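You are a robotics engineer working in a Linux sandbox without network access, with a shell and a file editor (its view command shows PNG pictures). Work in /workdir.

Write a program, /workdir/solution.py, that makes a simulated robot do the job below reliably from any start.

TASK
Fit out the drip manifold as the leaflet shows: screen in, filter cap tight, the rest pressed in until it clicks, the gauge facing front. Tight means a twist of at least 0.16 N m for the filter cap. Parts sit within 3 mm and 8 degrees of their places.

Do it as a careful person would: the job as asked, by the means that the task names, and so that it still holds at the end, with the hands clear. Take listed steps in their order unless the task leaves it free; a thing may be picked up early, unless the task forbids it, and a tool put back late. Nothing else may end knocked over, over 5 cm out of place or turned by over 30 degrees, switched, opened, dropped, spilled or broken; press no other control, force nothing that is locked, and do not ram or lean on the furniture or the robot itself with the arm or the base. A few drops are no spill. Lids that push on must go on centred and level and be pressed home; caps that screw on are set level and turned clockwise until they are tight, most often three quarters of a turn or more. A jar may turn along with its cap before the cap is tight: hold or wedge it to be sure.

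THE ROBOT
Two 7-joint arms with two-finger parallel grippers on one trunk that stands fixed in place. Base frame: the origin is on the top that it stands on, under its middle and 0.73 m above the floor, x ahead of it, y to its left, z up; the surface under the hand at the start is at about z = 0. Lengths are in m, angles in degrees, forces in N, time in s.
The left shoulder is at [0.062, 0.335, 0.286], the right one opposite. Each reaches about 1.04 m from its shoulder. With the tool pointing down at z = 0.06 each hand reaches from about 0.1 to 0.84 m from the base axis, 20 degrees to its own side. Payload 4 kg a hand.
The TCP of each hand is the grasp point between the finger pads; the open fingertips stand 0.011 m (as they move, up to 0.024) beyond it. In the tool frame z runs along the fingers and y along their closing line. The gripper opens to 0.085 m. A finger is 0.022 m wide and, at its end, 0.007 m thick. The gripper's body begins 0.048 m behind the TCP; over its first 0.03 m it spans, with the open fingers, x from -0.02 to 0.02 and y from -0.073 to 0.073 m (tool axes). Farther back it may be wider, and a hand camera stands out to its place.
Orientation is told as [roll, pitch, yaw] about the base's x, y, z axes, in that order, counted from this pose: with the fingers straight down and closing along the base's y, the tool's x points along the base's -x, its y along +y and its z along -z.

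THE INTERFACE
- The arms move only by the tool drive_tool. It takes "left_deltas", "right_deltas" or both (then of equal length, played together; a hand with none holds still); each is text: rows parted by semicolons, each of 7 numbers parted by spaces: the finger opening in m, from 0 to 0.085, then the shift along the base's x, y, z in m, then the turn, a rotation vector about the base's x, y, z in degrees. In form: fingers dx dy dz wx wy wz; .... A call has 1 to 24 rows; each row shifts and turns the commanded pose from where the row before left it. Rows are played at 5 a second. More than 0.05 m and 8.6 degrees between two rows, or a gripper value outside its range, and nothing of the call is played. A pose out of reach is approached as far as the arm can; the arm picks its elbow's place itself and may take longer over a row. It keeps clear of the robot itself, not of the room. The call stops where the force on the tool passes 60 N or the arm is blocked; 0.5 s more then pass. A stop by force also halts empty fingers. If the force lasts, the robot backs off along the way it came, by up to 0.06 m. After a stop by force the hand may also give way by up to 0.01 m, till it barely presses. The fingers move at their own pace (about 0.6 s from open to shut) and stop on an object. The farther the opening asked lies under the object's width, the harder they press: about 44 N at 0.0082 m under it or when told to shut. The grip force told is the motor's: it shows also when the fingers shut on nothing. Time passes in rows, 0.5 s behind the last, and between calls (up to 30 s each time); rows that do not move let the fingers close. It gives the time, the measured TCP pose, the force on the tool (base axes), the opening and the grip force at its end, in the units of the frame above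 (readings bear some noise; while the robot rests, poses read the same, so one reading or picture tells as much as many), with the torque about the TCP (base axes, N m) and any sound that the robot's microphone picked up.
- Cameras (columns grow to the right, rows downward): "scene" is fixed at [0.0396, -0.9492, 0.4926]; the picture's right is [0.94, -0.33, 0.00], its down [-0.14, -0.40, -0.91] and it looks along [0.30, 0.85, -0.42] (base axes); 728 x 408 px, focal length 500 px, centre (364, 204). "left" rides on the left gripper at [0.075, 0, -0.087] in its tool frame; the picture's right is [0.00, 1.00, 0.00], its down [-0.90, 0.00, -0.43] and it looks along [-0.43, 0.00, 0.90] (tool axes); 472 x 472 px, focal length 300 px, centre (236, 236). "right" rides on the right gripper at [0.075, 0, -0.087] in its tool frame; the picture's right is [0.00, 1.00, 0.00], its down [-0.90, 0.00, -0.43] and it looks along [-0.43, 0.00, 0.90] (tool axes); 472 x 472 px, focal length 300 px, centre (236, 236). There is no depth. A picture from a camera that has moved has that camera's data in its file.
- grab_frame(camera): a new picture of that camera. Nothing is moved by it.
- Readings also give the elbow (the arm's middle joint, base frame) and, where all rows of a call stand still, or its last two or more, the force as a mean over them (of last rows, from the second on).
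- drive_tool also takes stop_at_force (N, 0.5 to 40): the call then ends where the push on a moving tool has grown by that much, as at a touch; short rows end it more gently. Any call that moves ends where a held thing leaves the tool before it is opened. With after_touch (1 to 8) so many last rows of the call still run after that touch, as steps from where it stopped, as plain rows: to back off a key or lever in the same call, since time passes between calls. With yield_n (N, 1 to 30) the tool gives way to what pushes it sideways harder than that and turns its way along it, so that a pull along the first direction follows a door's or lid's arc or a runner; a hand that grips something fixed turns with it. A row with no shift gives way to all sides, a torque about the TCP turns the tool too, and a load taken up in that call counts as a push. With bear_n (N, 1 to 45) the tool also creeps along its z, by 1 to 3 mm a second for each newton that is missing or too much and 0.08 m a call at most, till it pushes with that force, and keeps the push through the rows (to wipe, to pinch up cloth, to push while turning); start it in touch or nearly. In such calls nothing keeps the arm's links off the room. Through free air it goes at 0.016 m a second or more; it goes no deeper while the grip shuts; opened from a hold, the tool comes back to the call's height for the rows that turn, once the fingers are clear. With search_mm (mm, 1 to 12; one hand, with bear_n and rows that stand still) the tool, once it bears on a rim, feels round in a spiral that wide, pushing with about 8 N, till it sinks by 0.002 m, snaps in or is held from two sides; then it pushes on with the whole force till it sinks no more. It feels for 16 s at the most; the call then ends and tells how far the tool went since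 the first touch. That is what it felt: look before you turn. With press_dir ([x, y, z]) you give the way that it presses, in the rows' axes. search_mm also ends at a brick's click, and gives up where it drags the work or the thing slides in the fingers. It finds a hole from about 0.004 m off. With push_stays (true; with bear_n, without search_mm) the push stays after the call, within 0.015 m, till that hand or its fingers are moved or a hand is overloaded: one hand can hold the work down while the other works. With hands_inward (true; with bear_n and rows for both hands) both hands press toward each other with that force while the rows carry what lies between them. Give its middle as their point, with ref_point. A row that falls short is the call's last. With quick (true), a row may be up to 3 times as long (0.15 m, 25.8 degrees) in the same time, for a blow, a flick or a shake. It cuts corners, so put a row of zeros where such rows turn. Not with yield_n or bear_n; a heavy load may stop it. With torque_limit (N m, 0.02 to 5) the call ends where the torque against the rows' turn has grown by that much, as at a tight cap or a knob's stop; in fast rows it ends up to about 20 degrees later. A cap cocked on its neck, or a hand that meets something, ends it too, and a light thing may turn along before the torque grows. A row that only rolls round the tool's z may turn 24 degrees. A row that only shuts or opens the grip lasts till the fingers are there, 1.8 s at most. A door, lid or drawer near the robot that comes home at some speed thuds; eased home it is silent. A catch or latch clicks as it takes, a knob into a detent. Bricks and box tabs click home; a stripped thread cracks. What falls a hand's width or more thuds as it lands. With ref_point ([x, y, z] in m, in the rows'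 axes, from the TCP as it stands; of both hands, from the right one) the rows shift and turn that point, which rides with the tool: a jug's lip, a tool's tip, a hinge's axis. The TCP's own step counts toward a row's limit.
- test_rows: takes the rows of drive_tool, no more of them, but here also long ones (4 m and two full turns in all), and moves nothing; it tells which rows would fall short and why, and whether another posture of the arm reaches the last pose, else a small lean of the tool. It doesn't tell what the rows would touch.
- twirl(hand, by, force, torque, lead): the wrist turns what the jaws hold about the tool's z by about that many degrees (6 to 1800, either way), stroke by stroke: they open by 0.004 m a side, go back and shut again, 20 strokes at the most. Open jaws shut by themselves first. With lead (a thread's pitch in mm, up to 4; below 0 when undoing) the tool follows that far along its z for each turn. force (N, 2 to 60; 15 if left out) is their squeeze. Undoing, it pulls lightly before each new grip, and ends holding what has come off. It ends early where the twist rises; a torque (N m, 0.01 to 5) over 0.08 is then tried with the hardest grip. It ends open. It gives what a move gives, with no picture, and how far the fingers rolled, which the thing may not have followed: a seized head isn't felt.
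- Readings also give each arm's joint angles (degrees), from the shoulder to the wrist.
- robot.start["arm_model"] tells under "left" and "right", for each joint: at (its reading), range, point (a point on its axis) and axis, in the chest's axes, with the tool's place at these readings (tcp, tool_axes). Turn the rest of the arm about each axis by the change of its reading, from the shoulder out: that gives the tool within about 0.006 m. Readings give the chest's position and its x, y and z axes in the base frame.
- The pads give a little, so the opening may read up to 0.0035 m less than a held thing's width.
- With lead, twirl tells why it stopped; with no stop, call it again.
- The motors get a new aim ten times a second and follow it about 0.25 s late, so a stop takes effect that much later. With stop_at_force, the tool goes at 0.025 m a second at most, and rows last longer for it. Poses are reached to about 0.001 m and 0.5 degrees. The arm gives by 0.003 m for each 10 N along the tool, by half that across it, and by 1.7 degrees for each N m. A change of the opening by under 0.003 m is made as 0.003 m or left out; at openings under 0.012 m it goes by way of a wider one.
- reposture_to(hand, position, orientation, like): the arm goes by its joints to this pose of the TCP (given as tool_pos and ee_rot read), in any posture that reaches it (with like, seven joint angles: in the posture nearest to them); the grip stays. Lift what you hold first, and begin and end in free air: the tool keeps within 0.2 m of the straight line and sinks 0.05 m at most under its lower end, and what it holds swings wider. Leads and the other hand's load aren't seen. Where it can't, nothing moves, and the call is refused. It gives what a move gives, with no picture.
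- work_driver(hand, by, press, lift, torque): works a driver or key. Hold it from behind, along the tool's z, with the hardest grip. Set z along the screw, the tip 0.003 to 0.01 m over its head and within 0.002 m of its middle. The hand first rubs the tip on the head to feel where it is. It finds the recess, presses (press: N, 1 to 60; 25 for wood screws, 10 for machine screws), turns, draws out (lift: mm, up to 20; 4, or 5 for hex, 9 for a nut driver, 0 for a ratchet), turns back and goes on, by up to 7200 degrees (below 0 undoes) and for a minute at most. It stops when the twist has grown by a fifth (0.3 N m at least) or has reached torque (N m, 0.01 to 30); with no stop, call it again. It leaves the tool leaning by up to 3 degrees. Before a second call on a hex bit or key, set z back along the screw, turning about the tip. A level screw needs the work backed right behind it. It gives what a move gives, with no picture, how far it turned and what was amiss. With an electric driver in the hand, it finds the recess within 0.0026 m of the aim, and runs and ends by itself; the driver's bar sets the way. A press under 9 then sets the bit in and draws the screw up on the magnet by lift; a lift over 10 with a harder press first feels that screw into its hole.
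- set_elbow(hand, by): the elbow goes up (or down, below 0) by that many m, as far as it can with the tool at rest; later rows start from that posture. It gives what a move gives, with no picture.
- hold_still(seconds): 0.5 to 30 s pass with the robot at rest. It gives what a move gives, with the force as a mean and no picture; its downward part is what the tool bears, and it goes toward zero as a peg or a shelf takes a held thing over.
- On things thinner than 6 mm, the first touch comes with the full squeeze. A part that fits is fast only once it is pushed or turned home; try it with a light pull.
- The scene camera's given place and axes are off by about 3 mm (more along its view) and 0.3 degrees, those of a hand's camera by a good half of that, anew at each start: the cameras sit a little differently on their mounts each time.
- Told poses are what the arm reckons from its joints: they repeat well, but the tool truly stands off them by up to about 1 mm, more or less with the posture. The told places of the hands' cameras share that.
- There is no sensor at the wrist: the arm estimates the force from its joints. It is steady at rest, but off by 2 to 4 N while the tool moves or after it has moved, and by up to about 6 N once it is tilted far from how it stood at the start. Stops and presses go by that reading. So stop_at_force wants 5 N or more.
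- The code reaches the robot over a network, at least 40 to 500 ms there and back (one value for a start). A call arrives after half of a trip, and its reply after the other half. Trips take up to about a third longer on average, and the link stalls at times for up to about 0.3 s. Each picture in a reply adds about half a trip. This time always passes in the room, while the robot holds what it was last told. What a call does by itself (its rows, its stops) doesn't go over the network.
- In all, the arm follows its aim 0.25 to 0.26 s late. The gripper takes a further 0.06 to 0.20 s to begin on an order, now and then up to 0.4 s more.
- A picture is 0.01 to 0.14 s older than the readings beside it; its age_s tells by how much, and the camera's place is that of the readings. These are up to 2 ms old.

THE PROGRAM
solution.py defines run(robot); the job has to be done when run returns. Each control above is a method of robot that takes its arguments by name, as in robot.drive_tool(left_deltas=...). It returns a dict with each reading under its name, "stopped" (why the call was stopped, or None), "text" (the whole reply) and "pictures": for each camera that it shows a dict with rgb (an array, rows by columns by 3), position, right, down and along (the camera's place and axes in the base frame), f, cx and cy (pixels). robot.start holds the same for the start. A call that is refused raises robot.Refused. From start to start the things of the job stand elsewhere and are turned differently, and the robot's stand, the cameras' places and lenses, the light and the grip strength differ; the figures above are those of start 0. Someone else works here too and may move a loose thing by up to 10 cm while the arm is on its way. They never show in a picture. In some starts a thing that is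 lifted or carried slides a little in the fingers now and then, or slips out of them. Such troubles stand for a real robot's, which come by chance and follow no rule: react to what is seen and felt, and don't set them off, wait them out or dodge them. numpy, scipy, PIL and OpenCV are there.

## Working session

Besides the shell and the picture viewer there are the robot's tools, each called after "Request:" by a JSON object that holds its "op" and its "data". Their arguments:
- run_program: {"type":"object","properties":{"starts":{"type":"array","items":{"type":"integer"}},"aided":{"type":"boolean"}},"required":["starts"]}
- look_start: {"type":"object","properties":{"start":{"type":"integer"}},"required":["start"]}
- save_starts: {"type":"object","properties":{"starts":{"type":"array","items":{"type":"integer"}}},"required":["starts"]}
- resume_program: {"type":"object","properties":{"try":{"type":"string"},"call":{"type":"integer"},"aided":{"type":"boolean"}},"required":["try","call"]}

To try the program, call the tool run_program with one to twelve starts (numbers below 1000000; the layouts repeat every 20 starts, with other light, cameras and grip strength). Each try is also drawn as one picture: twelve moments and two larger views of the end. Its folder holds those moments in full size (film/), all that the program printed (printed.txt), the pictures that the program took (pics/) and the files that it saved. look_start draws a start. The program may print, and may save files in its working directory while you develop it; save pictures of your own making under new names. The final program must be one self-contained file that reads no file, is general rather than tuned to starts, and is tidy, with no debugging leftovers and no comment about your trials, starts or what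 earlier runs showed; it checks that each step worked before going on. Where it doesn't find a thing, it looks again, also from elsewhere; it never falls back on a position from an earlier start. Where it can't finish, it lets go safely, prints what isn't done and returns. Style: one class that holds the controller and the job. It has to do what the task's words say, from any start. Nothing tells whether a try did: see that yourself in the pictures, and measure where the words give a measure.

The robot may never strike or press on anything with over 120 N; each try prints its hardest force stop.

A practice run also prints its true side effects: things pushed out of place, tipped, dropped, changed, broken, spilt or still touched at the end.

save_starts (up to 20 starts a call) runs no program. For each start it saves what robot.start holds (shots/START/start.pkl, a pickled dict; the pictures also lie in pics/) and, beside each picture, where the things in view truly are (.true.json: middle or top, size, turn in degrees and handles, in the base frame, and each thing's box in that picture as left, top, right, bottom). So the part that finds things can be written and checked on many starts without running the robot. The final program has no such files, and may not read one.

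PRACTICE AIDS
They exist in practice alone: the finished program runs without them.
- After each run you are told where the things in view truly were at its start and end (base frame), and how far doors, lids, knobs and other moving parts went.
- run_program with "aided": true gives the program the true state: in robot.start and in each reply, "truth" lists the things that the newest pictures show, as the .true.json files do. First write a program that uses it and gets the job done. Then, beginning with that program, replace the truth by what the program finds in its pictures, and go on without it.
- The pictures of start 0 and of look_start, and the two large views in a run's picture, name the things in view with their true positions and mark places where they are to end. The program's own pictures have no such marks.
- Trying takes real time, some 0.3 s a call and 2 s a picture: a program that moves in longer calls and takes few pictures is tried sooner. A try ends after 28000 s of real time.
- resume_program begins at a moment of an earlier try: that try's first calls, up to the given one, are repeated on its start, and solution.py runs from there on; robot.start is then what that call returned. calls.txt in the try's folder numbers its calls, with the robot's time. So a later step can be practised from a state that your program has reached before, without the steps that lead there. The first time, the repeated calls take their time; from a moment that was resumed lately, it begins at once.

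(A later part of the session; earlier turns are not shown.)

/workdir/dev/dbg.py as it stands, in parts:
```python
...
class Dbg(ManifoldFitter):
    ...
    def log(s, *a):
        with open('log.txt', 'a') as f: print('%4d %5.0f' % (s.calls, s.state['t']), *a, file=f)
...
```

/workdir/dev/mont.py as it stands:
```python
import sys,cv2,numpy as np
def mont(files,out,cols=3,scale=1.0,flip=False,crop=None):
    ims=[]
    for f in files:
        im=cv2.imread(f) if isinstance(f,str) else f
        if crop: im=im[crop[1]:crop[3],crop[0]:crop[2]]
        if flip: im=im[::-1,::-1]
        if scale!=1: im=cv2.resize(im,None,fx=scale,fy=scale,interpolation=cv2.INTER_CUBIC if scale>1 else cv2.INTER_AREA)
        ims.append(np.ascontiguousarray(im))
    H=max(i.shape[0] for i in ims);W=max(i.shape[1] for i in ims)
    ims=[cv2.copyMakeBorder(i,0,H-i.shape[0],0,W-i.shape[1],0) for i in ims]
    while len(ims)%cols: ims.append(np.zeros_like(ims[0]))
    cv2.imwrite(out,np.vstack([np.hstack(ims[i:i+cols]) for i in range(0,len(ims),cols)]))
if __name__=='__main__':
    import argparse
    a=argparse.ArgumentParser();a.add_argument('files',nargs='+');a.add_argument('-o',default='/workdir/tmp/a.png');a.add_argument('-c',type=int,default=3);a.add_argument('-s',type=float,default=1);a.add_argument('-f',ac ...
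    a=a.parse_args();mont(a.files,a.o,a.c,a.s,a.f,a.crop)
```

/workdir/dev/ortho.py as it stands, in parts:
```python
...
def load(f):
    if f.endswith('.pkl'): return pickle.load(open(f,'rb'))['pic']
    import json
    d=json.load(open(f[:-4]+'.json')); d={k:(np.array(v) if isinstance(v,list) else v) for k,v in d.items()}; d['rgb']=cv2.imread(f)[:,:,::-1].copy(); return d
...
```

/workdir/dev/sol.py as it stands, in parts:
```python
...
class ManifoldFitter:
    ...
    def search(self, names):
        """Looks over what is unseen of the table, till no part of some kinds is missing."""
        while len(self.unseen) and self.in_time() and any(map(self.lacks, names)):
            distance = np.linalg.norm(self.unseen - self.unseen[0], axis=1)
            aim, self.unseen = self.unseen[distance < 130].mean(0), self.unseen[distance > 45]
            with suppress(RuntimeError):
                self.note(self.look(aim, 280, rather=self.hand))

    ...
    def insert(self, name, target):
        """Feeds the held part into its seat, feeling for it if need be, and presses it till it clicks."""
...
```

```bash
cd /workdir; sed -n 600,853p dev/src/f_job.py; cat dev/dbg.py
```

```text
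    def pick(self, thing, plan):
        self.move(shifted(plan.pick, 28 * UP))
        if self.lower(plan.pick, 9) and not close(self.tool(), plan.pick, 2, 2):
            self.failed.append(plan.pick)
            raise RuntimeError(f'the fingers met something beside the {thing.name}')
        self.fingers(4 if plan.skew else plan.width - (12 if plan.seats and thing.name not in ('screen', 'cap') else 6))
        if self.grip() < 4 or not (11 if plan.skew else plan.width - 5) < self.width() < plan.width + 2.5:
            self.failed.append(plan.pick)
            self.fingers(max(self.width(), plan.width) + PLAY)
            raise RuntimeError(f'the {thing.name} was not gripped as planned')
        self.forget(thing)
        self.held = Bag(name=thing.name, grasp=plan.grasp, found=plan.pick @ np.linalg.inv(plan.grasp))
        self.lift(30, 12)

    def shove(self, thing):
        """Pushes a part out of a tight spot with the fingers shut. Tells whether there was a way to."""
        plan = self.plan_shove(thing)
        if plan:
            self.use(plan.hand)
            self.opening[self.hand] = SHUT
            self.travel(shifted(plan.start, 30 * UP))
            self.failed.append(plan.start)
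            if self.lower(plan.start, 9) and not close(self.tool(), plan.start, 2, 2):
                raise RuntimeError(f'the fingers met something beside the {thing.name}')
            self.move(plan.end, 5, stop_at_force=10)
            thing.pose = shifted(thing.pose, plan.shift + (self.tool() - plan.end)[:3, 3])
            self.move(shifted(self.tool(), 45 * UP - 5 * unit(plan.shift)), 12)
        return plan is not None

    def release(self, solids):
        width, self.held = round(self.width()) + 1, None
        self.fingers(self.ample_opening(width, self.tool(), solids))

    def put_down(self, target):
        """Sets the held part down loose and lifts the hand off it."""
        name, grasp = self.held.name, self.held.grasp
        self.travel(shifted(target, 15 * UP))
        self.lower(target)
        self.release(self.obstacles())
        self.loose.append(Bag(name=name, pose=levelled(KINDS[name], self.tool() @ np.linalg.inv(grasp))))
        self.lift(45, 15)

    def lay_aside(self):
        """Puts the held part down on a clear patch, the same way up as it was found."""
        kind, found, maps = KINDS[self.held.name], self.held.found, relief(self.obstacles())
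        rests = [(about(UP, yaw) @ found[:3, :3], -(kind.points @ found[2, :3]).min())
                 for yaw in np.arange(0, 360, 30.)]
        drawback, placements = self.free_placements(kind, found[:3, 3], rests, maps)
        poses = placements @ self.held.grasp
        tight = crowding(maps, gripper_skin(round(self.width()), PLAY), shifted(poses, UP))
        self.put_down(self.easiest(poses, drawback + self.effort(self.hand, poses) + tight))

    def line_up(self, name, target):
        """Holds the part over its seat and sees how both lie. Gives the tool's pose for the seated part."""
        kind = KINDS[name]
        self.travel(shifted(target, (kind.entry - kind.seat + 12) * UP))
        view, tool = self.picture(), self.tool()
        expected = tool @ np.linalg.inv(self.held.grasp)
        pose, support = fit_held(kind, expected, tool[:3, 1], view)
        if not support > .35 or not close(pose, expected, 5, 17):
            raise RuntimeError(f'the {name} has shifted in the fingers')
        view.free *= ~grown(paint(kind.solids, pose, view), 3)
        seat = (target @ np.linalg.inv(self.held.grasp))[:3, 3]
        shift = carry(self.sight_manifold(view) @ np.linalg.inv(self.manifold), seat[None])[0] - seat
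        sight = unit(seat - view.eye)
        return shifted(target, shift - .75 * (shift @ sight) * sight - .7 * (pose - expected)[:3, 3])

    def push(self, force, rows=6, **options):
        self.play(np.zeros((rows, 6)), bear_n=force, press_dir=[0, 0, -1], **options)

    def insert(self, name, target):
        """Feeds the held part into its seat, feeling for it if need be, and presses it till it clicks."""
        def above():
            return self.tool()[2, 3] - target[2, 3]

        depth, self.clicked = KINDS[name].entry - KINDS[name].seat, False
        self.move(shifted(target, (depth + 3.5) * UP))
        if not self.move(shifted(target, (depth - 6) * UP), .8, stop_at_force=6):
            self.lower(shifted(target, -1.5 * UP))
        if above() > max(7, depth / 3) and not self.clicked:
            self.push(10, 2, search_mm=4)
        if above() > 3 and not self.clicked:
            self.lower(shifted(self.tool(), -(above() + 1) * UP))
        if not -4 < above() < max(7.5, depth / 3) and not self.clicked:
            raise RuntimeError(f'the {name} did not go in')
        for share in (.65, .9):
            if name != 'screen' and not self.clicked:
                self.push(share * self.grip())

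    def holds_cap(self):
        return self.grip() > 4 and self.width() > 40

    def twirl(self, way, ended, **options):
        """Turns the cap one way or the other till a reply tells of the end. Gives how far that was, or 0."""
        rolled = 0
        for _ in range(4):
            text = self.call('twirl', hand=self.hand, by=1200 * way, force=20, lead=3 * way, **options)['text']
            self.opening[self.hand] = np.clip(self.width() - 6 * self.holds_cap(), SHUT, OPEN)
            rolled += abs(float(text.partition('fingers rolled:')[2].split()[0]))
            if ended(text):
                return rolled
        return 0

    def screw_on(self, target):
        """Sets the held cap on its neck and turns it till it is tight; takes it off again if it sticks halfway."""
        depth, cap = KINDS['cap'].entry - KINDS['cap'].seat, self.held
        self.move(shifted(target, (depth + 8) * UP))
        self.move(target, 1, stop_at_force=6)
        if self.tool()[2, 3] - target[2, 3] > depth + 5:
            raise RuntimeError('the cap did not settle on its neck')
        self.held = None
        if self.twirl(1, lambda text: 'rose to the torque' in text, torque=.27) < 600:
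            self.twirl(-1, lambda text: self.grip() > 4)
            self.held = cap if self.holds_cap() else None
            raise RuntimeError('the cap did not come tight at its seat')

    def stands_on_seat(self, name, place):
        """Whether the hand's camera shows the part upright at its place, and the manifold's pose in that view."""
        kind, view = KINDS[name], self.picture()
        manifold = self.sight_manifold(view)
        pose, support, _ = fit(kind.solids, manifold @ seat_pose(name, place), [view], (.5, .5, 3, 2, 2, 3), (6, 4, 2),
                               wobble=0, step=1.5, hidden_by=placed(MANIFOLD, manifold))
        return support[0] > .4 and likeness([kind.key], pose, view)[0] > 0, manifold

    def see_home(self, name, place):
        """Checks that a part stands in its seat. If it is to click, presses it with the fingertips till it does."""
        top = seat_pose(name, place)[:3, 3] + KINDS[name].points[:, 2].max() * UP
        yaw, lean = np.array(list(product(range(0, 360, 30), (0, -15, 15, -28, 28))), float).T
        tips = self.manifold @ frame(about(UP, yaw) @ about(Y, lean) @ DOWN, top)
        poses = tips @ frame(position=-fingertip(SHUT) * UP)
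        costs = abs(lean) / 6 + (yaw % 90 > 0) + crowding(relief(self.round_seat(place)), gripper_skin(SHUT), poses)
        self.use(min(SIDE, key=lambda hand: (costs + self.effort(hand, poses)).min() + 2 * (hand != self.hand)))
        target = self.easiest(poses, costs + self.effort(self.hand, poses))
        self.opening[self.hand] = 50
        self.travel(shifted(target, 35 * UP))
        there, manifold = self.stands_on_seat(name, place)
        if there and name != 'screen':
            there = self.press_home(manifold @ np.linalg.inv(self.manifold) @ target)
        if not there:
            self.lose_track(target[:3, 3])
            raise RuntimeError(f'the {name} does not stand in its seat')
        if name != 'screen' and not self.clicked:
            print(f'The {name} at {place} stands in its seat and was pressed hard, but no click was heard.')

    def press_home(self, target):
        """Presses a part's top with the shut fingertips till it clicks. Tells whether that top is where it belongs."""
        self.fingers(SHUT)
        self.move(shifted(target, 14 * UP))
        touched = self.move(shifted(target, -6 * UP), 1.5, stop_at_force=7)
        for force in (32, 45):
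            if touched and not self.clicked:
                self.push(force)
        home = touched and abs(self.tool()[2, 3] - target[2, 3]) < 4.5
        if home and not self.clicked:
            self.move(shifted(self.tool(), -2.5 * UP), .5)
        self.lift(40)
        return home or self.clicked

    def take(self, thing, views, place, aside=False):
        """Picks up a part. Gives the tool's pose at its seat, or None if it has only been moved to a better spot."""
        if self.plan(thing, place, quick=True).cost < 10 or not self.shove(thing):
            plan = self.approach(thing, views, place, aside)
            self.pick(thing, plan)
            if plan.seats:
                return plan.target
            self.put_down(plan.target)

    def keep_from_rolling_off(self):
        """Moves the dripper that lies closest to the mat's edge further in, before the work can set it rolling."""
        risky = [thing for thing in self.loose if thing.name in DRIPPERS and -2 < self.margin(thing.pose[:3, 3]) < 30]
        if risky:
            sighting = self.look_closely(min(risky, key=lambda thing: self.margin(thing.pose[:3, 3])), PORTS[0])
            return sighting and self.take(*sighting, PORTS[0], aside=True) is None
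        return True

    def fit_part(self, name, place):
        """One attempt at a part. Tells whether it is fitted."""
        if self.manifold_lost:
            self.explore()
        if not self.left_at_seat:
            target = self.take(*self.locate(name, place), place)
            if target is None:
                return False
            target = self.line_up(name, target)
            if name == 'cap':
                self.screw_on(target)
                self.lift(45, 15)
                return True
            self.left_at_seat = True
            self.insert(name, target)
            if name != 'screen' and not self.clicked and name not in self.stiff:
                self.stiff.add(name)
                raise RuntimeError(f'the {name} did not click and may be beside its seat')
            self.release(self.round_seat(place))
            self.lift(45, 15)
        self.left_at_seat = False
        if name == 'screen' or not self.clicked:
            self.see_home(name, place)
        self.stiff.discard(name)
        return True

    def set_down_here(self):
        self.lower(shifted(self.tool(), -self.tool()[2, 3] * UP))
        self.release([])
        self.lift(80, 15)

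    def recover(self):
        """Gets the hand clear of the work, and puts down what it holds."""
        self.left_at_seat &= not self.held
        for get_rid in (self.lay_aside, self.lay_aside, self.set_down_here):
            try:
                self.lift(np.clip(200 - self.tool()[2, 3], 0, 60), 15)
                return self.held and get_rid()
            except Exception as trouble:
                print(f'While recovering: {trouble}.')

    def persist(self, attempts, action, *arguments):
        """Repeats an action till it tells that it is done, recovering from each setback. Tells whether it got done."""
        for _ in range(attempts):
            try:
                if self.in_time() and action(*arguments):
                    return True
            except Exception as trouble:
                print(f'Setback: {trouble}.')
                self.recover()
                if isinstance(trouble, LookupError):
                    break
        return False

    def do_step(self, name, place):
        self.left_at_seat, self.fruitless = False, []
        if not self.needed(AFTER.get(name)) and self.persist(14, self.fit_part, name, place):
            self.fitted.append((name, place))

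    def run(self):
        if self.persist(3, self.explore):
            self.persist(2, self.keep_from_rolling_off)
            for step in STEPS + [SEATS]:
                count, self.last_round = -1, step is SEATS
                while count < len(self.fitted):
                    count = len(self.fitted)
                    for seat in step:
                        if seat not in self.fitted:
                            self.do_step(*seat)
        self.recover()
        with suppress(RuntimeError, self.robot.Refused):
            self.park()
        undone = [f'{name} at {place}' for name, place in SEATS if (name, place) not in self.fitted]
        print('Not done: ' + ', '.join(undone) if undone else 'The manifold is fitted out.')


def run(robot):
    ManifoldFitter(robot).run()


# ======== DEBUG ========
import pickle, time, traceback
np.set_printoptions(precision=1, suppress=True, linewidth=200)
NM = {'screen': 'filter screen', 'cap': 'filter cap', 'handle': 'valve handle', 'gauge': 'pressure gauge', 'stopper': 'black stopper'}
class Cut(BaseException): pass
class Dbg(ManifoldFitter):
    n = 0; calls = 0; fit = []
    def log(s, *a):
        with open('log.txt', 'a') as f: print('%4d %5.0f' % (s.calls, s.state['t']), *a, file=f)
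    def call(s, control, **a):
        s.calls += 1
        if s.calls > 760: raise Cut()
        r = super().call(control, **a); h = s.hand
        ex = [l[:150] for l in r['text'].split('\n') if l and not l.startswith(('left_', 'right_', 'chest', 't:', 'left joints', 'right joints', 'taken'))]
        o = {k: v for k, v in a.items() if not k.endswith('deltas') and k not in ('hand', 'press_dir')}
        if control != 'grab_frame' and (ex or o):
            s.log('     ', control[:5], h[0], o, 'p', s.tool()[:3, 3], 'F', r[h + '_wrist_force'], 'w %.1f g %.0f' % (s.width(), r[h + '_grip_force']), ex)
        if s.board is not None and s.elbow_room('left') < 45: s.log('  ELBOW', round(s.elbow_room('left')))
        return r
    def true(s, name, near):
        l = [t for t in s.state.get('truth', []) if t['name'] == NM.get(name, name + ' dripper')]
        if not l: return ''
        t = min(l, key=lambda t: np.linalg.norm(np.array(t['centre']) * 1000 - near))
        return 'TRUE-est %s tilt %s' % (np.array(t['centre']) * 1000 - near, t['tilt'])
    def picture(s):
        v = super().picture(); s.n += 1
        d = dict(vars(v)); d.pop('tones'); d['image'] = v.image.astype('f2'); d['free'] = v.free.astype('u1')
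        pickle.dump(dict(view=d, tool=s.tool(), truth=s.state.get('truth'), world=s.world()), open('v%03d.pkl' % s.n, 'wb'))
        cv2.imwrite('v%03d.png' % s.n, v.image[:, :, ::-1].clip(0, 255).astype('u1'))
        return v
    def world(s):
        return dict(opening=s.opening, gains=s.gains, lens=s.lens, board=s.board, leaflet=s.leaflet, manifold=s.manifold, hand=s.hand, held=s.held, fitted=s.fitted,
                    failed=s.failed, fruitless=s.fruitless, stiff=s.stiff, unseen=s.unseen, loose=[Bag(name=t.name, pose=t.pose) for t in s.loose])
    def travel(s, target):
        try: super().travel(target)
        except RuntimeError as e:
            s.log('  travel failed', e, 'to', target[:3, 3], 'gap', np.array(gap(s.tool(), target)), 'q', np.round(s.state[s.hand + '_joint angles']), 'want', postures(s.hand, target).round().tolist()); raise
    def explore(s):
        super().explore(); s.log('board', s.board[:2, 3], 'man', s.manifold[:3, 3], Rotation.from_matrix(s.manifold[:3, :3]).as_euler('xyz', degrees=True), s.lens); return True
    def note(s, views, middle=None):
        f = super().note(views, middle)
        s.log('  v%d note' % s.n, *['%s%s' % (t.name[:3], t.pose[:3, 3].round().astype(int)) for t in f]); return f
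    def plan_shove(s, thing):
        t0 = time.process_time(); p = super().plan_shove(thing)
        s.log('  shove', thing.name, thing.pose[:3, 3], p and (p.hand, p.shift, p.start[:3, 3]), '%.1fs' % (time.process_time() - t0)); return p
    def search(s, names):
        miss = [n for n in names if len(s.about_table(n)) < s.needed(n)]
        if miss: s.log('  SEARCH', miss, len(s.unseen))
        super().search(names)
        if miss: s.log('  searched', [n for n in names if len(s.about_table(n)) < s.needed(n)], len(s.unseen))
    def catch(s, thing):
        s.log('  v%d catch' % s.n, thing.name); super().catch(thing); s.log('  v%d caught' % s.n, bool(s.held), thing.pose[:3, 3], 'w %.1f' % s.width())
    def see_home(s, name, place):
        s.log('  see_home', name); super().see_home(name, place)
    def plan(s, thing, place, quick=False, aside=False):
        t0 = time.process_time(); p = super().plan(thing, place, quick, aside)
        lean = lambda p: round(np.degrees(np.arccos(min(1, -p[2, 2]))))
        if not quick: s.log('  plan', thing.name, thing.pose[:3, 3], 'axis', (thing.pose[:3, 2] * 10).round(), 't%.2f e%.2f' % (thing.tone, thing.edge), s.true(thing.name, thing.pose[:3, 3]), '|', p.hand, 'cost %.1f' % p.cost, 'w', p.width, 'skew' * bool(p.skew), 'lean', lean(p.pick), lean(p.target), 'seats' if p.seats else p.target[:3, 3], '%.1fs' % (time.process_time() - t0))
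        return p
    def pick(s, thing, plan):
        super().pick(thing, plan); s.log('  v%d picked w %.1f g %.0f' % (s.n, s.width(), s.grip()), 'q', np.round(s.state[s.hand + '_joint angles']))
    def line_up(s, name, target):
        try: t = super().line_up(name, target); c = (t - target)[:3, 3]
        except RuntimeError: c = None; raise
        finally:
            if s.held and s.fit:
                P = s.tool() @ np.linalg.inv(s.held.grasp); (pose, sup), s.fit[:] = s.fit[0], []
                s.log('  v%d line' % s.n, 'fit', (pose - P)[:3, 3], '%.0fdeg s%.2f' % (gap(pose, P)[1], sup), s.true(name, P[:3, 3]), 'corr', c, 'z %.1f' % target[2, 3], 'q', np.round(s.state[s.hand + '_joint angles']))
        return t
    def stands_on_seat(s, name, place):
        r = super().stands_on_seat(name, place); s.log('  v%d stands' % s.n, r[0], s.true(name, (s.manifold @ seat_pose(name, place))[:3, 3])); return r
    def recover(s):
        tb = traceback.format_exc().strip().split('\n'); s.log('  SETBACK', tb[-1] if 'RuntimeError' in tb[-1] or 'LookupError' in tb[-1] or len(tb) < 2 else tb[-8:]); super().recover()
    def do_step(s, name, place):
        s.log('STEP', name, place); pickle.dump(s.world(), open('w%d.pkl' % s.calls, 'wb'))
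        super().do_step(name, place)
_fh = fit_held
def fit_held(*a):
    Dbg.fit[:] = [_fh(*a)]; return Dbg.fit[0]
def run(robot):
    d = Dbg(robot)
    if RESUME:
        vars(d).update(pickle.loads(bytes.fromhex(RESUME)))
        if d.leaflet is None: d.leaflet = shifted(d.board, (189, 0, 0))
        for name, place in SEATS[:STOP]:
            if (name, place) not in d.fitted: d.do_step(name, place)
    else:
        if STOP: Dbg.do_step = (lambda f: lambda s, n, p: f(s, n, p) if SEATS.index((n, p)) < STOP else None)(Dbg.do_step)
        try: d.run()
        except Cut: print('CUT')
    d.log('END')
RESUME = ''
STOP = None
```

```bash
cd /workdir; cat tmp/t32.py; cat dev/dv.py; cat dev/res.py; cat dev/sum.sh; grep -n "IndexError" runs/030_start143/log.txt | head -3 | cut -c1-900; ls runs/030_start143 | head -30
```

```text
import sys,pickle,re,numpy as np
run,name,a,b=sys.argv[1],sys.argv[2],int(sys.argv[3]),int(sys.argv[4]); ex=eval(sys.argv[5]) if len(sys.argv)>5 else []
T=[l.split() for l in open(f'/workdir/runs/{run}/calls.txt') if 'grab_frame' in l]
last=None
for n in range(a,b+1):
    try: d=pickle.load(open(f'/workdir/runs/{run}/v{n:03d}.pkl','rb'))
    except: break
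    o=[(tuple(int(round(x*1000)) for x in t['centre']),t['yaw'],t['tilt']) for t in d['truth'] if t['name']==name and t['centre'][2]<.06]
    o=[x for x in o if all(np.hypot(x[0][0]-e[0],x[0][1]-e[1])>40 for e in ex)]
    if o!=last: print(n,' '.join(T[n-1][:3])[:24],o,'tool',d['tool'][:3,3].round())
    last=o
import sys; sys.path.insert(0,'/workdir/dev')
from sol import *
import pickle,glob,time,os
from mont import mont
np.set_printoptions(precision=2,suppress=True,linewidth=200)
def tool_of(st,h): return frame(Rotation.from_euler('xyz',st[h+'_ee_rot'],degrees=True).as_matrix()@DOWN,np.array(st[h+'_tool_pos'])*1000)
def mkview(f,gain=None,h=None):
    d=pickle.load(open(f,'rb')); p=d['pic']; st=d['st']
    h=h or min(SIDE,key=lambda h:np.linalg.norm(np.array(st[h+'_tool_pos'])-p['position']))
    v=Bag(hand=h,raw=p['rgb'],image=p['rgb'].astype('f4'),eye=np.array(p['position'])*1000,axes=Rotation.from_matrix([p['right'],p['down'],p['along']]).as_matrix(),focal=p['f'],centre=np.array([p['cx'],p['cy']])-.5,st=st,name=os.path.basename(f)[:-4],tool=tool_of(st,h))
    fi,li,bo=gripper(min(85,st[h+'_width']*1000)); v.mask=paint(fi+li+bo[:1],v.tool,v)>0
    free=~grown(v.mask,6); free[:4]=free[-4:]=False; free[:,:4]=free[:,-4:]=False; v.free=free.astype('f4')
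    return v
def balance(V):
    for h in SIDE:
        W=[v for v in V if v.hand==h]
        if not W: continue
        g=next(x for x in (white_balance(v.raw) for v in sorted(W,key=lambda v:v.name not in ('s_right1','s_left1'))) if x is not None)
        for v in V:
            if v.hand==h: v.image=(v.raw*g).astype('f4'); v.tones=tone_maps(v.image); v.gain=g
def show(v,items,Z=1.5,crop=None,gamma=1):
    im=cv2.resize((255*(v.image[:,:,::-1].clip(0,255)/255)**gamma).astype('u1'),None,fx=Z,fy=Z,interpolation=cv2.INTER_CUBIC); U=[]
    for solids,pose in items:
        P=outline(placed(solids,pose),v,1.5)[0]
        if len(P):
            u=(project(v,P)+.5)*Z-.5; U.append(u)
            for x in u: cv2.circle(im,tuple(np.round(x).astype(int)),0,(255,0,255),-1)
    if crop and U:
        c=np.vstack(U); c=(c.min(0)+c.max(0))/2; im=cv2.getRectSubPix(im,(crop,crop),tuple(map(float,c)))
    return im
def truth(V): 
    T={}
    for v in V:
        for t in v.st.get('truth',[]): T[(t['name'],tuple(t['centre']))]=t
    return list(T.values())
def ld(run,n):
    d=pickle.load(open(f'/workdir/runs/{run}/v{n:03d}.pkl','rb')); v=Bag(**d['view']); v.image=v.image.astype('f4'); v.free=v.free.astype('f4'); v.tones=tone_maps(v.image); v.tool=d['tool']; v.truth=d['truth']; v.world=Bag(**d['world']); return v
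def fitter(v):
    F=ManifoldFitter.__new__(ManifoldFitter); vars(F).update(vars(v.world))
    F.fruitless=[]; F.last_round=False
    if not hasattr(F,'leaflet'): F.leaflet=None if F.board is None else shifted(F.board,(189,0,0))
    return F
"""res.py RUN WCALL STOP ['python code on w'] -> debug solution.py that resumes with that world"""
import sys,pickle,subprocess
import numpy as np
from types import SimpleNamespace as Bag
w=pickle.load(open(f'/workdir/runs/{sys.argv[1]}/w{sys.argv[2]}.pkl','rb'))
if len(sys.argv)>4: exec(sys.argv[4])
subprocess.run(['python3','/workdir/dev/build.py','/workdir/dev/dbg.py'])
s=open('/workdir/solution.py').read()
s=s.replace("RESUME = ''","RESUME = '%s'"%pickle.dumps(w).hex()).replace("STOP = None","STOP = "+sys.argv[3])
open('/workdir/solution.py','w').write(s)
#!/bin/bash
# sum.sh RUN.. : setbacks and oddities
for r in "$@"; do echo "== $r: $(tail -1 /workdir/runs/$r/log.txt | cut -c1-12) snaps $(grep -c 'heard: snap' /workdir/runs/$r/log.txt) picks $(grep -c picked /workdir/runs/$r/log.txt)"; grep "SETBACK [^N]\|searched\|shove\|see_home [^s]\|see_home st\|ELBOW\|heard: [^s]\|search_mm\|repos\|blocked" /workdir/runs/$r/log.txt | sed -E 's/ +/ /g; s/RuntimeError: //; s/\{.position.*//' | cut -c1-130 | head -${N:-14}; done
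144: 348   719   SETBACK ['                                  ~~~~~~~~~~~~^^^^^^^^^^^^^^^^^^^^^^^^^^^^', '  File "solution.py", line 1334, in plan', '    drawback, placements = self.free_placements(KINDS[name], thing.pose[:3, 3], rests, maps)', '                           ~~~~~~~~~~~~~~~~~~~~^^^^^^^^^^^^^^^^^^^^^^^^^^^^^^^^^^^^^^^^^^^^^', '  File "solution.py", line 1314, in free_placements', '    return (np.repeat(merit[chosen[0]] - merit[chosen], len(rests)) / 40,', '                            ~~~~~~^^^', 'IndexError: list index out of range']
147: 353   729   SETBACK ['                                  ~~~~~~~~~~~~^^^^^^^^^^^^^^^^^^^^^^^^^^^^', '  File "solution.py", line 1334, in plan', '    drawback, placements = self.free_placements(KINDS[name], thing.pose[:3, 3], rests, maps)', '                           ~~~~~~~~~~~~~~~~~~~~^^^^^^^^^^^^^^^^^^^^^^^^^^^^^^^^^^^^^^^^^^^^^', '  File "solution.py", line 1314, in free_placements', '    return (np.repeat(merit[chosen[0]] - merit[chosen], len(rests)) / 40,', '                            ~~~~~~^^^', 'IndexError: list index out of range']
150: 358   736   SETBACK ['                                  ~~~~~~~~~~~~^^^^^^^^^^^^^^^^^^^^^^^^^^^^', '  File "solution.py", line 1334, in plan', '    drawback, placements = self.free_placements(KINDS[name], thing.pose[:3, 3], rests, maps)', '                           ~~~~~~~~~~~~~~~~~~~~^^^^^^^^^^^^^^^^^^^^^^^^^^^^^^^^^^^^^^^^^^^^^', '  File "solution.py", line 1314, in free_placements', '    return (np.repeat(merit[chosen[0]] - merit[chosen], len(rests)) / 40,', '                            ~~~~~~^^^', 'IndexError: list index out of range']
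calls.txt
film
film.png
log.txt
pics
printed.txt
solution.py
v001.pkl
v001.png
v002.pkl
v002.png
v003.pkl
v003.png
v004.pkl
v004.png
v005.pkl
v005.png
v006.pkl
v006.png
v007.pkl
v007.png
v008.pkl
v008.png
v009.pkl
v009.png
v010.pkl
v010.png
v011.pkl
v011.png
v012.pkl
```

```bash
cd /workdir; python3 - <<'E'
import pickle,glob,sys,numpy as np
sys.path.insert(0,'dev')
from types import SimpleNamespace
for r in ('030_start143','030_start132','030_start128','030_start110','030_start123'):
    out=[]
    for f in sorted(glob.glob(f'runs/{r}/w*.pkl'),key=lambda f:int(f.split('/w')[-1][:-4])):
        w=pickle.load(open(f,'rb')); b=w['board']; out.append('%s:%.2f/%.3f,%.3f'%(f.split('/w')[-1][:-4],b[2,3],np.degrees(b[0,2]),np.degrees(b[1,2])))
    print(r,' '.join(out[:14]))
E
```

```text
030_start143 38:0.00/0.006,0.007 61:0.01/0.007,0.005 108:0.05/0.007,-0.002 163:0.06/0.007,-0.003 186:0.07/0.007,-0.006 231:0.16/0.010,0.014 271:0.20/0.014,0.024 305:0.20/0.013,0.024 342:0.25/0.016,0.032 349:0.26/0.016,0.033 354:0.27/0.015,0.035 359:0.29/0.017,0.045 367:0.27/0.016,0.039 372:0.28/0.017,0.039
030_start132 26:0.08/-0.006,0.005 49:0.10/-0.005,-0.000 83:0.11/-0.005,-0.002 137:0.14/-0.003,-0.005 163:0.16/-0.004,-0.009 202:0.23/0.003,0.011 221:0.25/0.003,0.017 254:0.30/0.004,0.030 261:0.32/0.004,0.034 266:0.33/0.004,0.037 271:0.33/0.005,0.038 277:0.36/0.006,0.046 283:0.37/0.006,0.049 491:0.41/0.007,0.046
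030_start128 28:0.00/0.010,0.009 50:0.02/0.012,0.006 83:0.06/0.013,-0.003 148:0.07/0.012,-0.005 168:0.07/0.012,-0.005 188:0.10/0.013,0.002 208:0.12/0.014,0.007 248:0.12/0.014,0.009 281:0.12/0.014,0.011 318:0.14/0.013,0.017 364:0.16/0.014,0.020 401:0.16/0.013,0.021
030_start110 26:0.00/0.007,-0.000 46:0.00/0.007,-0.001 84:0.01/0.008,-0.004 137:0.02/0.009,-0.006 155:0.02/0.012,-0.006 173:0.01/0.011,-0.010 206:-0.00/0.010,-0.012 241:-0.01/0.010,-0.015 286:-0.01/0.010,-0.015 322:0.01/0.009,-0.007 356:0.03/0.008,-0.002 389:0.05/0.009,0.002
030_start123 38:0.02/0.005,0.011 62:0.02/0.005,0.012 97:0.03/0.005,0.010 161:0.03/0.005,0.011 184:0.04/0.005,0.009 190:0.05/0.004,0.011 228:0.07/0.005,0.015 248:0.07/0.005,0.016 285:0.09/0.006,0.019 322:0.11/0.005,0.024 362:0.11/0.005,0.024 399:0.13/0.004,0.027 436:0.13/0.005,0.029
```

```bash
cd /workdir; sed -n 1,32p runs/030_start131/log.txt | cut -c1-260; python3 tmp/t32.py 030_start131 'yellow dripper' 1 30
```

```text
   3     4       set_e r {'by': 0.3} p [ 428.5 -166.2  337.8] F [0.3, 0.0, 1.0] w 85.0 g 0 ['right hand out of reach, approached as far as the arm can: row 1']
  15    22   v5 note yel[ 271 -143   19] blu[ 254 -309   20] sto[ 253 -182   17] gre[ 268 -260   18] blu[ 370 -285   19] sto[ 411 -243   17] gre[ 127 -108   10] yel[ 166 -330   18]
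  16    27       set_e r {'by': 0.3} p [274.6 148.6 182.3] F [1.8, 0.4, 1.1] w 85.0 g 0 ['right hand out of reach, approached as far as the arm can: row 1']
  26    45   v9 note cap[234 430  25] han[200 325  16] gau[344 339  45] scr[345 430  40]
  26    45 board [323.9  79.8] man [274.6  79.8  -0. ] [ -0.2   0.1 -90. ] {'left': array([-1.8,  0.3,  1.4, -0.1, -0.1,  0. ]), 'right': array([ 0.6,  0.4, -0.1,  0.1,  0. , -0. ])}
  30    54   v11 note yel[ 166 -330   18] blu[ 253 -308   21]
  30    54   plan yellow [ 165.6 -329.8   18.5] axis [  3. -10.   0.] t0.86 e0.96 TRUE-est [ 0.4  0.8 -0.5] tilt 90 | left cost 3.7 w 34  lean 38 38 [ 397.7 -160.3   37. ] 1.2s
  31    59       set_e l {'by': 0.3} p [ 242.8 -329.9  111.6] F [1.4, 0.5, -1.8] w 85.0 g 0 ['left hand out of reach, approached as far as the arm can: row 1']
  35    66       drive l {'stop_at_force': 9} p [ 173.2 -327.8   37.3] F [0.1, 1.2, 1.5] w 47.2 g 0 []
  37    68   SETBACK RuntimeError: the yellow slipped out of the fingers
  38    70 STEP screen (-78, 0)
  39    76       drive l {} p [361.5 375.8 147.1] F [-1.0, 1.5, -0.9] w 85.0 g 0 ['heard: thud, thud']
  43    79   v14 note cap[235 430  25] scr[345 430  40] gau[345 339  45] han[200 325  16]
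  43    79   plan screen [345.3 429.5  40.1] axis [-0.  0. 10.] t0.91 e0.79 TRUE-est [-0.3  0.5 -0.1] tilt 0 | left cost 0.2 w 30  lean 15 15 seats 0.4s
  44    84       set_e l {'by': 0.3} p [362.5 484.3 147.1] F [1.6, 1.7, 1.5] w 85.0 g 0 ['left hand out of reach, approached as far as the arm can: row 1']
  48    91       drive l {'stop_at_force': 9} p [347.6 429.   83.9] F [0.4, 1.3, 0.8] w 43.7 g 0 []
  50    93   v15 picked w 29.3 g 21 q [ 12.  28.  34. 118.  -9.  50.  41.]
  52    97   v16 line fit [-1.3  0.6  1.3] 0deg s0.82 TRUE-est [-0.2  0.6  1.3] tilt 1 corr [ 0.9 -0.5 -1.1] z 104.6 q [ 52.  19.  24. 118. -13.  60.  -5.]
  54   101       drive l {'stop_at_force': 6} p [277.3 156.9 144.5] F [0.4, 1.2, -0.6] w 29.3 g 21 []
  55   105       drive l {'stop_at_force': 7} p [276.7 157.  103.7] F [0.3, 2.4, 5.3] w 29.3 g 21 []
  57   108   see_home screen
  59   110   v17 stands True TRUE-est [-0.7  0.2 -0.1] tilt 0
  59   110 STEP cap (-78, 0)
  64   118   v19 note cap[235 430  25] gau[346 340  45] han[200 325  16]
  64   118   plan cap [234.9 429.5  25. ] axis [-0.  0. 10.] t0.92 e0.99 TRUE-est [ 0.1  0.5 -0. ] tilt 0 | left cost 2.1 w 52  lean 25 25 [386.  436.6  43.2] 1.8s
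  65   123       set_e l {'by': 0.3} p [278.4 484.9 124.4] F [1.4, 0.2, -0.2] w 85.0 g 0 ['left hand out of reach, approached as far as the arm can: row 1']
  69   130       drive l {'stop_at_force': 9} p [238.1 430.   43. ] F [1.1, 0.5, 0.1] w 65.1 g 0 []
  71   132   v20 picked w 51.5 g 21 q [ -0.  33.  28. 129.  -8.  46.  27.]
  74   139       drive l {'stop_at_force': 7} p [385.5 436.9  43.1] F [-0.2, 1.3, 3.4] w 51.5 g 21 []
  80   147   v22 note cap[385 440  25] gau[344 339  45]
  80   147   plan cap [384.9 439.9  25.1] axis [-0.  0. 10.] t0.80 e0.94 TRUE-est [ 0.1  0.1 -0.1] tilt 0 | left cost 0.6 w 52  lean 0 0 seats 0.3s
  84   155       drive l {'stop_at_force': 9} p [384.9 439.3  40.2] F [1.6, 0.4, 1.2] w 65.1 g 0 []
1 5 7.8 s [((166, -329, 18), 16.0, 90), ((271, -142, 18), 92.0, 90)] tool [ 350. -428.  263.]
13 41 77.3 s [((-229, -621, -718), -108.0, 128), ((271, -142, 18), 92.0, 90)] tool [364. 374. 147.]
25 98 268.6 s [((-229, -621, -718), -108.0, 128), ((162, -146, 18), 95.0, 91)] tool [271. 270. 146.]
```

```bash
cd /workdir; grep -n "slipped" runs/030_start132/log.txt | cut -c1-100; grep -n "slipped" runs/0[12]*/log.txt runs/030*/log.txt | sed 's/RuntimeError: //; s/out of the fingers//' | cut -c1-110
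```

```text
70: 175   450   travel failed the yellow slipped out of the fingers to [410.1  69.3 109.2] gap [180.
71: 175   450   SETBACK RuntimeError: the yellow slipped out of the fingers
runs/017_start2/log.txt:116: 267   686   travel failed the green slipped  to [ 375.  -116.7  104.6] gap [155.5
runs/017_start2/log.txt:117: 267   686   SETBACK the green slipped 
runs/017_start5/log.txt:144: 326   785   travel failed the blue slipped  to [ 477.2 -173.9   50.8] gap [69.2 1
runs/017_start5/log.txt:145: 326   785   SETBACK the blue slipped 
runs/020_start4/log.txt:35:  82   153   SETBACK the cap slipped 
runs/020_start6/log.txt:114: 243   534   travel failed the green slipped  to [375.8 -17.3 106.6] gap [187.6 11
runs/020_start6/log.txt:115: 243   534   SETBACK the green slipped 
runs/022_start10/log.txt:68: 152   315   travel failed the handle slipped  to [424.  489.4  49.4] gap [70.1 25
runs/022_start10/log.txt:69: 152   315   SETBACK the handle slipped 
runs/022_start10/log.txt:272: 579  1254   travel failed the cap slipped  to [419.6   3.3 191.1] gap [0.9 0.3] 
runs/022_start13/log.txt:168: 371   871   travel failed the green slipped  to [356.6 -74.2 107.3] gap [106.2 1
runs/022_start13/log.txt:169: 371   871   SETBACK the green slipped 
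runs/024_start10/log.txt:69: 170   454   travel failed the handle slipped  to [275.  267.8 115.2] gap [277.7 1
runs/024_start10/log.txt:70: 170   454   SETBACK the handle slipped 
runs/024_start14/log.txt:246: 486   989   travel failed the blue slipped  to [473.8 160.5  50.2] gap [89.  62.
runs/024_start14/log.txt:247: 486   989   SETBACK the blue slipped 
runs/024_start17/log.txt:80: 191   505   travel failed the yellow slipped  to [ 453.2 -109.2   50.2] gap [41.3
runs/024_start17/log.txt:81: 191   505   SETBACK the yellow slipped 
runs/024_start17/log.txt:95: 220   564   travel failed the yellow slipped  to [373.1  81.3 106.4] gap [184.  1
runs/024_start17/log.txt:96: 220   564   SETBACK the yellow slipped 
runs/024_start18/log.txt:196: 447   934   travel failed the stopper slipped  to [477.7  23.9  49.9] gap [0.6 0
runs/024_start18/log.txt:197: 447   934   SETBACK the stopper slipped 
runs/024_start36/log.txt:15:  42    85   travel failed the green slipped  to [478.1 -58.7  50.2] gap [48.4  0.
runs/024_start36/log.txt:16:  42    85   SETBACK the green slipped 
runs/024_start4/log.txt:35:  86   146   travel failed the cap slipped  to [274.9 107.6 118.2] gap [189.   11.3
runs/024_start4/log.txt:36:  86   146   SETBACK the cap slipped 
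runs/024_start4/log.txt:140: 329   795   SETBACK the yellow slipped 
runs/024_start8/log.txt:100: 234   552   travel failed the green slipped  to [ 375.3 -167.8  106.6] gap [187.4
runs/024_start8/log.txt:101: 234   552   SETBACK the green slipped 
runs/024_start8/log.txt:130: 297   679   travel failed the stopper slipped  to [ 376.3 -206.4  107.6] gap [62.
runs/024_start8/log.txt:131: 297   679   SETBACK the stopper slipped 
runs/026_start106/log.txt:119: 273   748   travel failed the stopper slipped  to [365.7 -65.2 107.8] gap [ 89.
runs/026_start106/log.txt:120: 273   748   SETBACK the stopper slipped 
runs/026_start107/log.txt:150: 340   743   travel failed the green slipped  to [444.2   4.1 106.2] gap [96.6 5
runs/026_start107/log.txt:151: 340   743   SETBACK the green slipped 
runs/026_start107/log.txt:185: 417   889   travel failed the yellow slipped  to [514.9  11.  111.3] gap [256.5
runs/026_start107/log.txt:186: 417   889   SETBACK the yellow slipped 
runs/026_start109/log.txt:119: 274   624   travel failed the stopper slipped  to [498.3  98.9 109.6] gap [360.
runs/026_start109/log.txt:120: 274   624   SETBACK the stopper slipped 
runs/026_start114/log.txt:94: 215   492   SETBACK the blue slipped 
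runs/026_start114/log.txt:124: 276   608   travel failed the stopper slipped  to [378.3 -91.2 107.6] gap [31.1
runs/026_start114/log.txt:125: 276   608   SETBACK the stopper slipped 
runs/026_start114/log.txt:147: 324   690   travel failed the blue slipped  to [ 455.9 -258.7   52.2] gap [15.8
runs/026_start114/log.txt:148: 324   690   SETBACK the blue slipped 
runs/026_start114/log.txt:186: 406   846   SETBACK the stopper slipped 
runs/026_start120/log.txt:125: 306   749   travel failed the stopper slipped  to [467.6  55.4  52. ] gap [57.3
runs/026_start120/log.txt:126: 306   749   SETBACK the stopper slipped 
runs/030_start131/log.txt:10:  37    68   SETBACK the yellow slipped 
runs/030_start132/log.txt:70: 175   450   travel failed the yellow slipped  to [410.1  69.3 109.2] gap [180.9 
runs/030_start132/log.txt:71: 175   450   SETBACK the yellow slipped 
runs/030_start133/log.txt:338: 732  1681   travel failed the yellow slipped  to [ 306.7 -100.1  110.6] gap [15
runs/030_start133/log.txt:339: 732  1681   SETBACK the yellow slipped 
runs/030_start143/log.txt:31:  87   164   SETBACK the cap slipped 
```

```bash
cd /workdir; sed -n 30,42p runs/030_start131/calls.txt | cut -c1-220; cat tmp/v1.py; python3 tmp/v1.py 030_start131 10 11 12; python3 - <<'E'
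import pickle,numpy as np
for n in (10,11,12):
    d=pickle.load(open(f'/workdir/runs/030_start131/v{n:03d}.pkl','rb'))
    print(n,d['tool'][:3].round(2).tolist())
    print([(t['name'],t['centre']) for t in d['truth'] if 'drip' in t['name']])
E
```

```text
30 54.5 s grab_frame
31 58.8 s set_elbow
32 61.6 s drive_tool
33 61.7 s grab_frame
34 62.8 s drive_tool
35 65.8 s drive_tool
36 67.0 s drive_tool
37 68.2 s drive_tool
38 69.9 s drive_tool
39 76.4 s drive_tool
40 77.2 s drive_tool
41 77.3 s grab_frame
42 79.4 s drive_tool
import sys; sys.path.insert(0,'/workdir/dev')
from dv import *
run=sys.argv[1]; ims=[]
for n in map(int,sys.argv[2:]):
    v=ld(run,n); w=ld(run,n+1).world
    im=show(v,[(KINDS[t.name].solids,t.pose) for t in w.loose],1)
    for s in TRUNK:
        c=s.points
        if ((c-v.eye)@v.axes[2]).max()>10:
            h=cv2.convexHull(project(v,c).clip(-5000,5000).astype('i4')); cv2.polylines(im,[h],True,(0,255,0),1)
    cv2.putText(im,f'{n} {v.hand} eye {v.eye.round()}',(5,15),0,.45,(0,255,255),1); ims.append(im)
mont(ims,'/workdir/tmp/a.png',3)
10 [[-0.55, -0.7, -0.45, 166.4], [-0.54, 0.71, -0.45, -252.9], [0.64, -0.0, -0.77, 112.2]]
[('drip manifold', [0.275, 0.08, 0.043]), ('blue dripper', [0.37, -0.284, 0.018]), ('green dripper', [0.127, -0.107, 0.01]), ('yellow dripper', [0.166, -0.329, 0.018]), ('yellow dripper', [0.271, -0.142, 0.018]), ('blue dripper', [0.254, -0.308, 0.02]), ('green dripper', [0.268, -0.259, 0.018])]
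11 [[-0.54, -0.71, -0.46, 243.7], [-0.54, 0.7, -0.46, -329.5], [0.64, 0.0, -0.76, 111.0]]
[('drip manifold', [0.275, 0.08, 0.043]), ('blue dripper', [0.37, -0.284, 0.018]), ('green dripper', [0.127, -0.107, 0.01]), ('yellow dripper', [0.166, -0.329, 0.018]), ('yellow dripper', [0.271, -0.142, 0.018]), ('blue dripper', [0.254, -0.308, 0.02]), ('green dripper', [0.268, -0.259, 0.018])]
12 [[-0.76, -0.27, -0.59, 174.2], [-0.21, 0.96, -0.17, -327.8], [0.62, -0.0, -0.79, 78.7]]
[('drip manifold', [0.275, 0.08, 0.043]), ('blue dripper', [0.37, -0.284, 0.018]), ('green dripper', [0.127, -0.107, 0.01]), ('yellow dripper', [0.166, -0.329, 0.018]), ('yellow dripper', [0.271, -0.142, 0.018]), ('blue dripper', [0.254, -0.308, 0.02]), ('green dripper', [0.268, -0.259, 0.018])]
```

View /workdir/tmp/a.png

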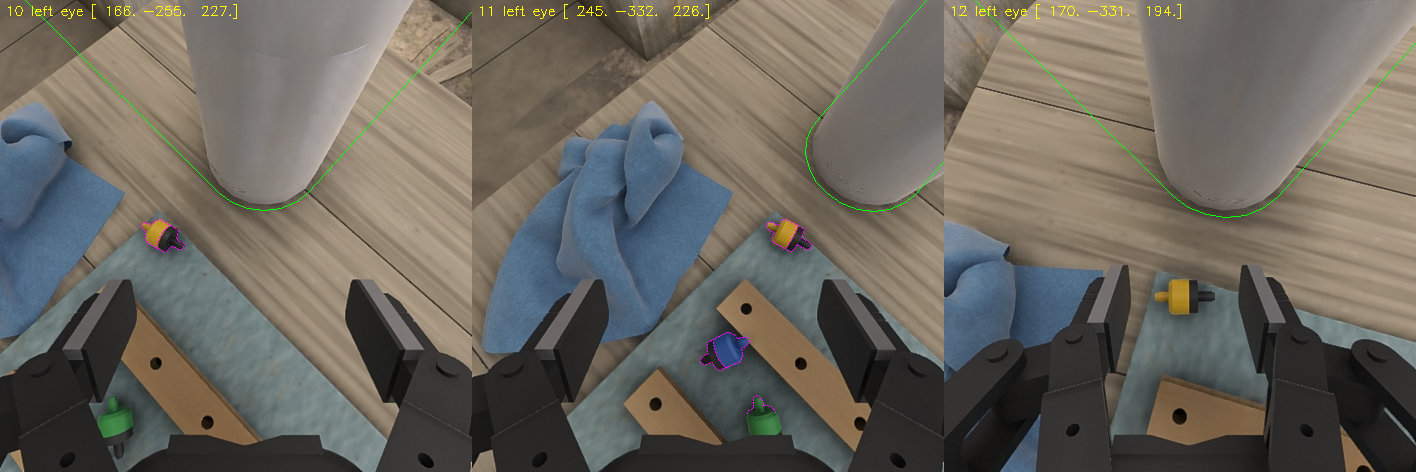

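```bash
cd /workdir; cat > tmp/t70.py <<'E'
import glob,re,collections
S=collections.defaultdict(lambda:[0,0,0,[]])
for f in sorted(glob.glob('runs/02[0246]_*/log.txt')+glob.glob('runs/030_*/log.txt')+glob.glob('runs/019_*/log.txt')):
    cur=None
    for l in open(f):
        m=re.search(r'plan (\w+) .*\| (\w+) cost ([\d.inf]+) w (\d+) (skew)? ?lean (\d+) (\d+) (seats)?',l)
        if m: cur=('drip' if m[1] in('yellow','blue','green') else m[1], int(m[4]) if not m[5] else 'skew', 'seat' if m[8] else 'move'); counted=False
        if cur and not counted and ('picked' in l or ('SETBACK' in l and 'slipped' in l)): S[cur][0]+=1; counted=True
        if cur and 'SETBACK' in l and 'slipped' in l: S[cur][1]+=1; S[cur][3].append(f[5:-8].replace('_start','/'))
        if cur and 'SETBACK' in l and 'shifted' in l: S[cur][2]+=1
for k in sorted(S,key=str): print(k,S[k])
E
python3 tmp/t70.py; sed -n 1,14p runs/022_start11/log.txt | cut -c1-230
```

```text
('cap', 52, 'move') [45, 1, 0, ['020/4']]
('cap', 52, 'seat') [79, 2, 8, ['024/4', '030/143']]
('drip', 'skew', 'move') [84, 0, 0, []]
('drip', 19, 'move') [140, 2, 0, ['024/36', '026/114']]
('drip', 19, 'seat') [294, 10, 1, ['020/6', '022/13', '024/17', '024/4', '024/8', '026/107', '026/107', '026/114', '030/132', '030/133']]
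('drip', 34, 'move') [37, 3, 0, ['024/14', '024/17', '030/131']]
('gauge', 18, 'seat') [38, 0, 0, []]
('gauge', 42, 'move') [4, 0, 0, []]
('gauge', 42, 'seat') [13, 0, 1, []]
('gauge', 64, 'move') [8, 0, 0, []]
('handle', 'skew', 'move') [2, 0, 0, []]
('handle', 15, 'seat') [51, 1, 0, ['024/10']]
('handle', 20, 'move') [27, 1, 0, ['022/10']]
('handle', 52, 'move') [67, 0, 0, []]
('screen', 30, 'seat') [51, 0, 0, []]
('stopper', 'skew', 'move') [5, 0, 0, []]
('stopper', 16, 'move') [53, 2, 0, ['024/18', '026/120']]
('stopper', 16, 'seat') [99, 5, 1, ['024/8', '026/106', '026/109', '026/114', '026/114']]
('stopper', 25, 'move') [15, 0, 0, []]
   1     2       set_e l {'by': 0.3} p [420.6 185.1 325.9] F [-0.3, -0.2, -0.5] w 85.3 g 0 ['left hand out of reach, approached as far as the arm can: row 1']
  12    23   v5 note yel[ 271 -144   19] gre[ 267 -261   19] blu[ 253 -310   20] sto[ 252 -182   17] blu[ 370 -286   19] sto[ 411 -244   17] gre[ 126 -108    9] yel[ 164 -331   18]
  13    28       set_e r {'by': 0.3} p [276.1 150.8 183.6] F [-0.4, -0.1, -0.1] w 85.3 g 0 ['right hand out of reach, approached as far as the arm can: row 1']
  23    48   v9 note cap[235 431  25] gau[345 342  45] han[200 326  16]
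  23    48   SEARCH ['screen'] 749
  25    53   v10 note han[199 328  16]
  26    56       set_e l {'by': 0.3} p [285.4  76.1 185.2] F [-1.2, -1.2, 0.1] w 85.3 g 0 ['left hand out of reach, approached as far as the arm can: row 1']
  28    57   v11 note han[198 328  16] gau[238 429  16]
  30    60   v12 note cap[234 431  25] han[200 327  16]
  32    63   v13 note
  34    68   v14 note scr[345 430  40]
  34    68   searched [] 621
  34    68 board [322.7  79.7] man [274.3  79.3   0. ] [ -0.2  -0.  -90.1] {'left': array([ 0.3, -1. , -1. , -0.1, -0.1,  0. ]), 'right': array([-0.1,  1.2,  0.7, -0.1, -0.1, -0. ])}
  35    73       set_e l {'by': 0.3} p [509.  377.4 190.9] F [0.2, -1.5, -0.6] w 85.3 g 0 ['left hand out of reach, approached as far as the arm can: row 1']
```

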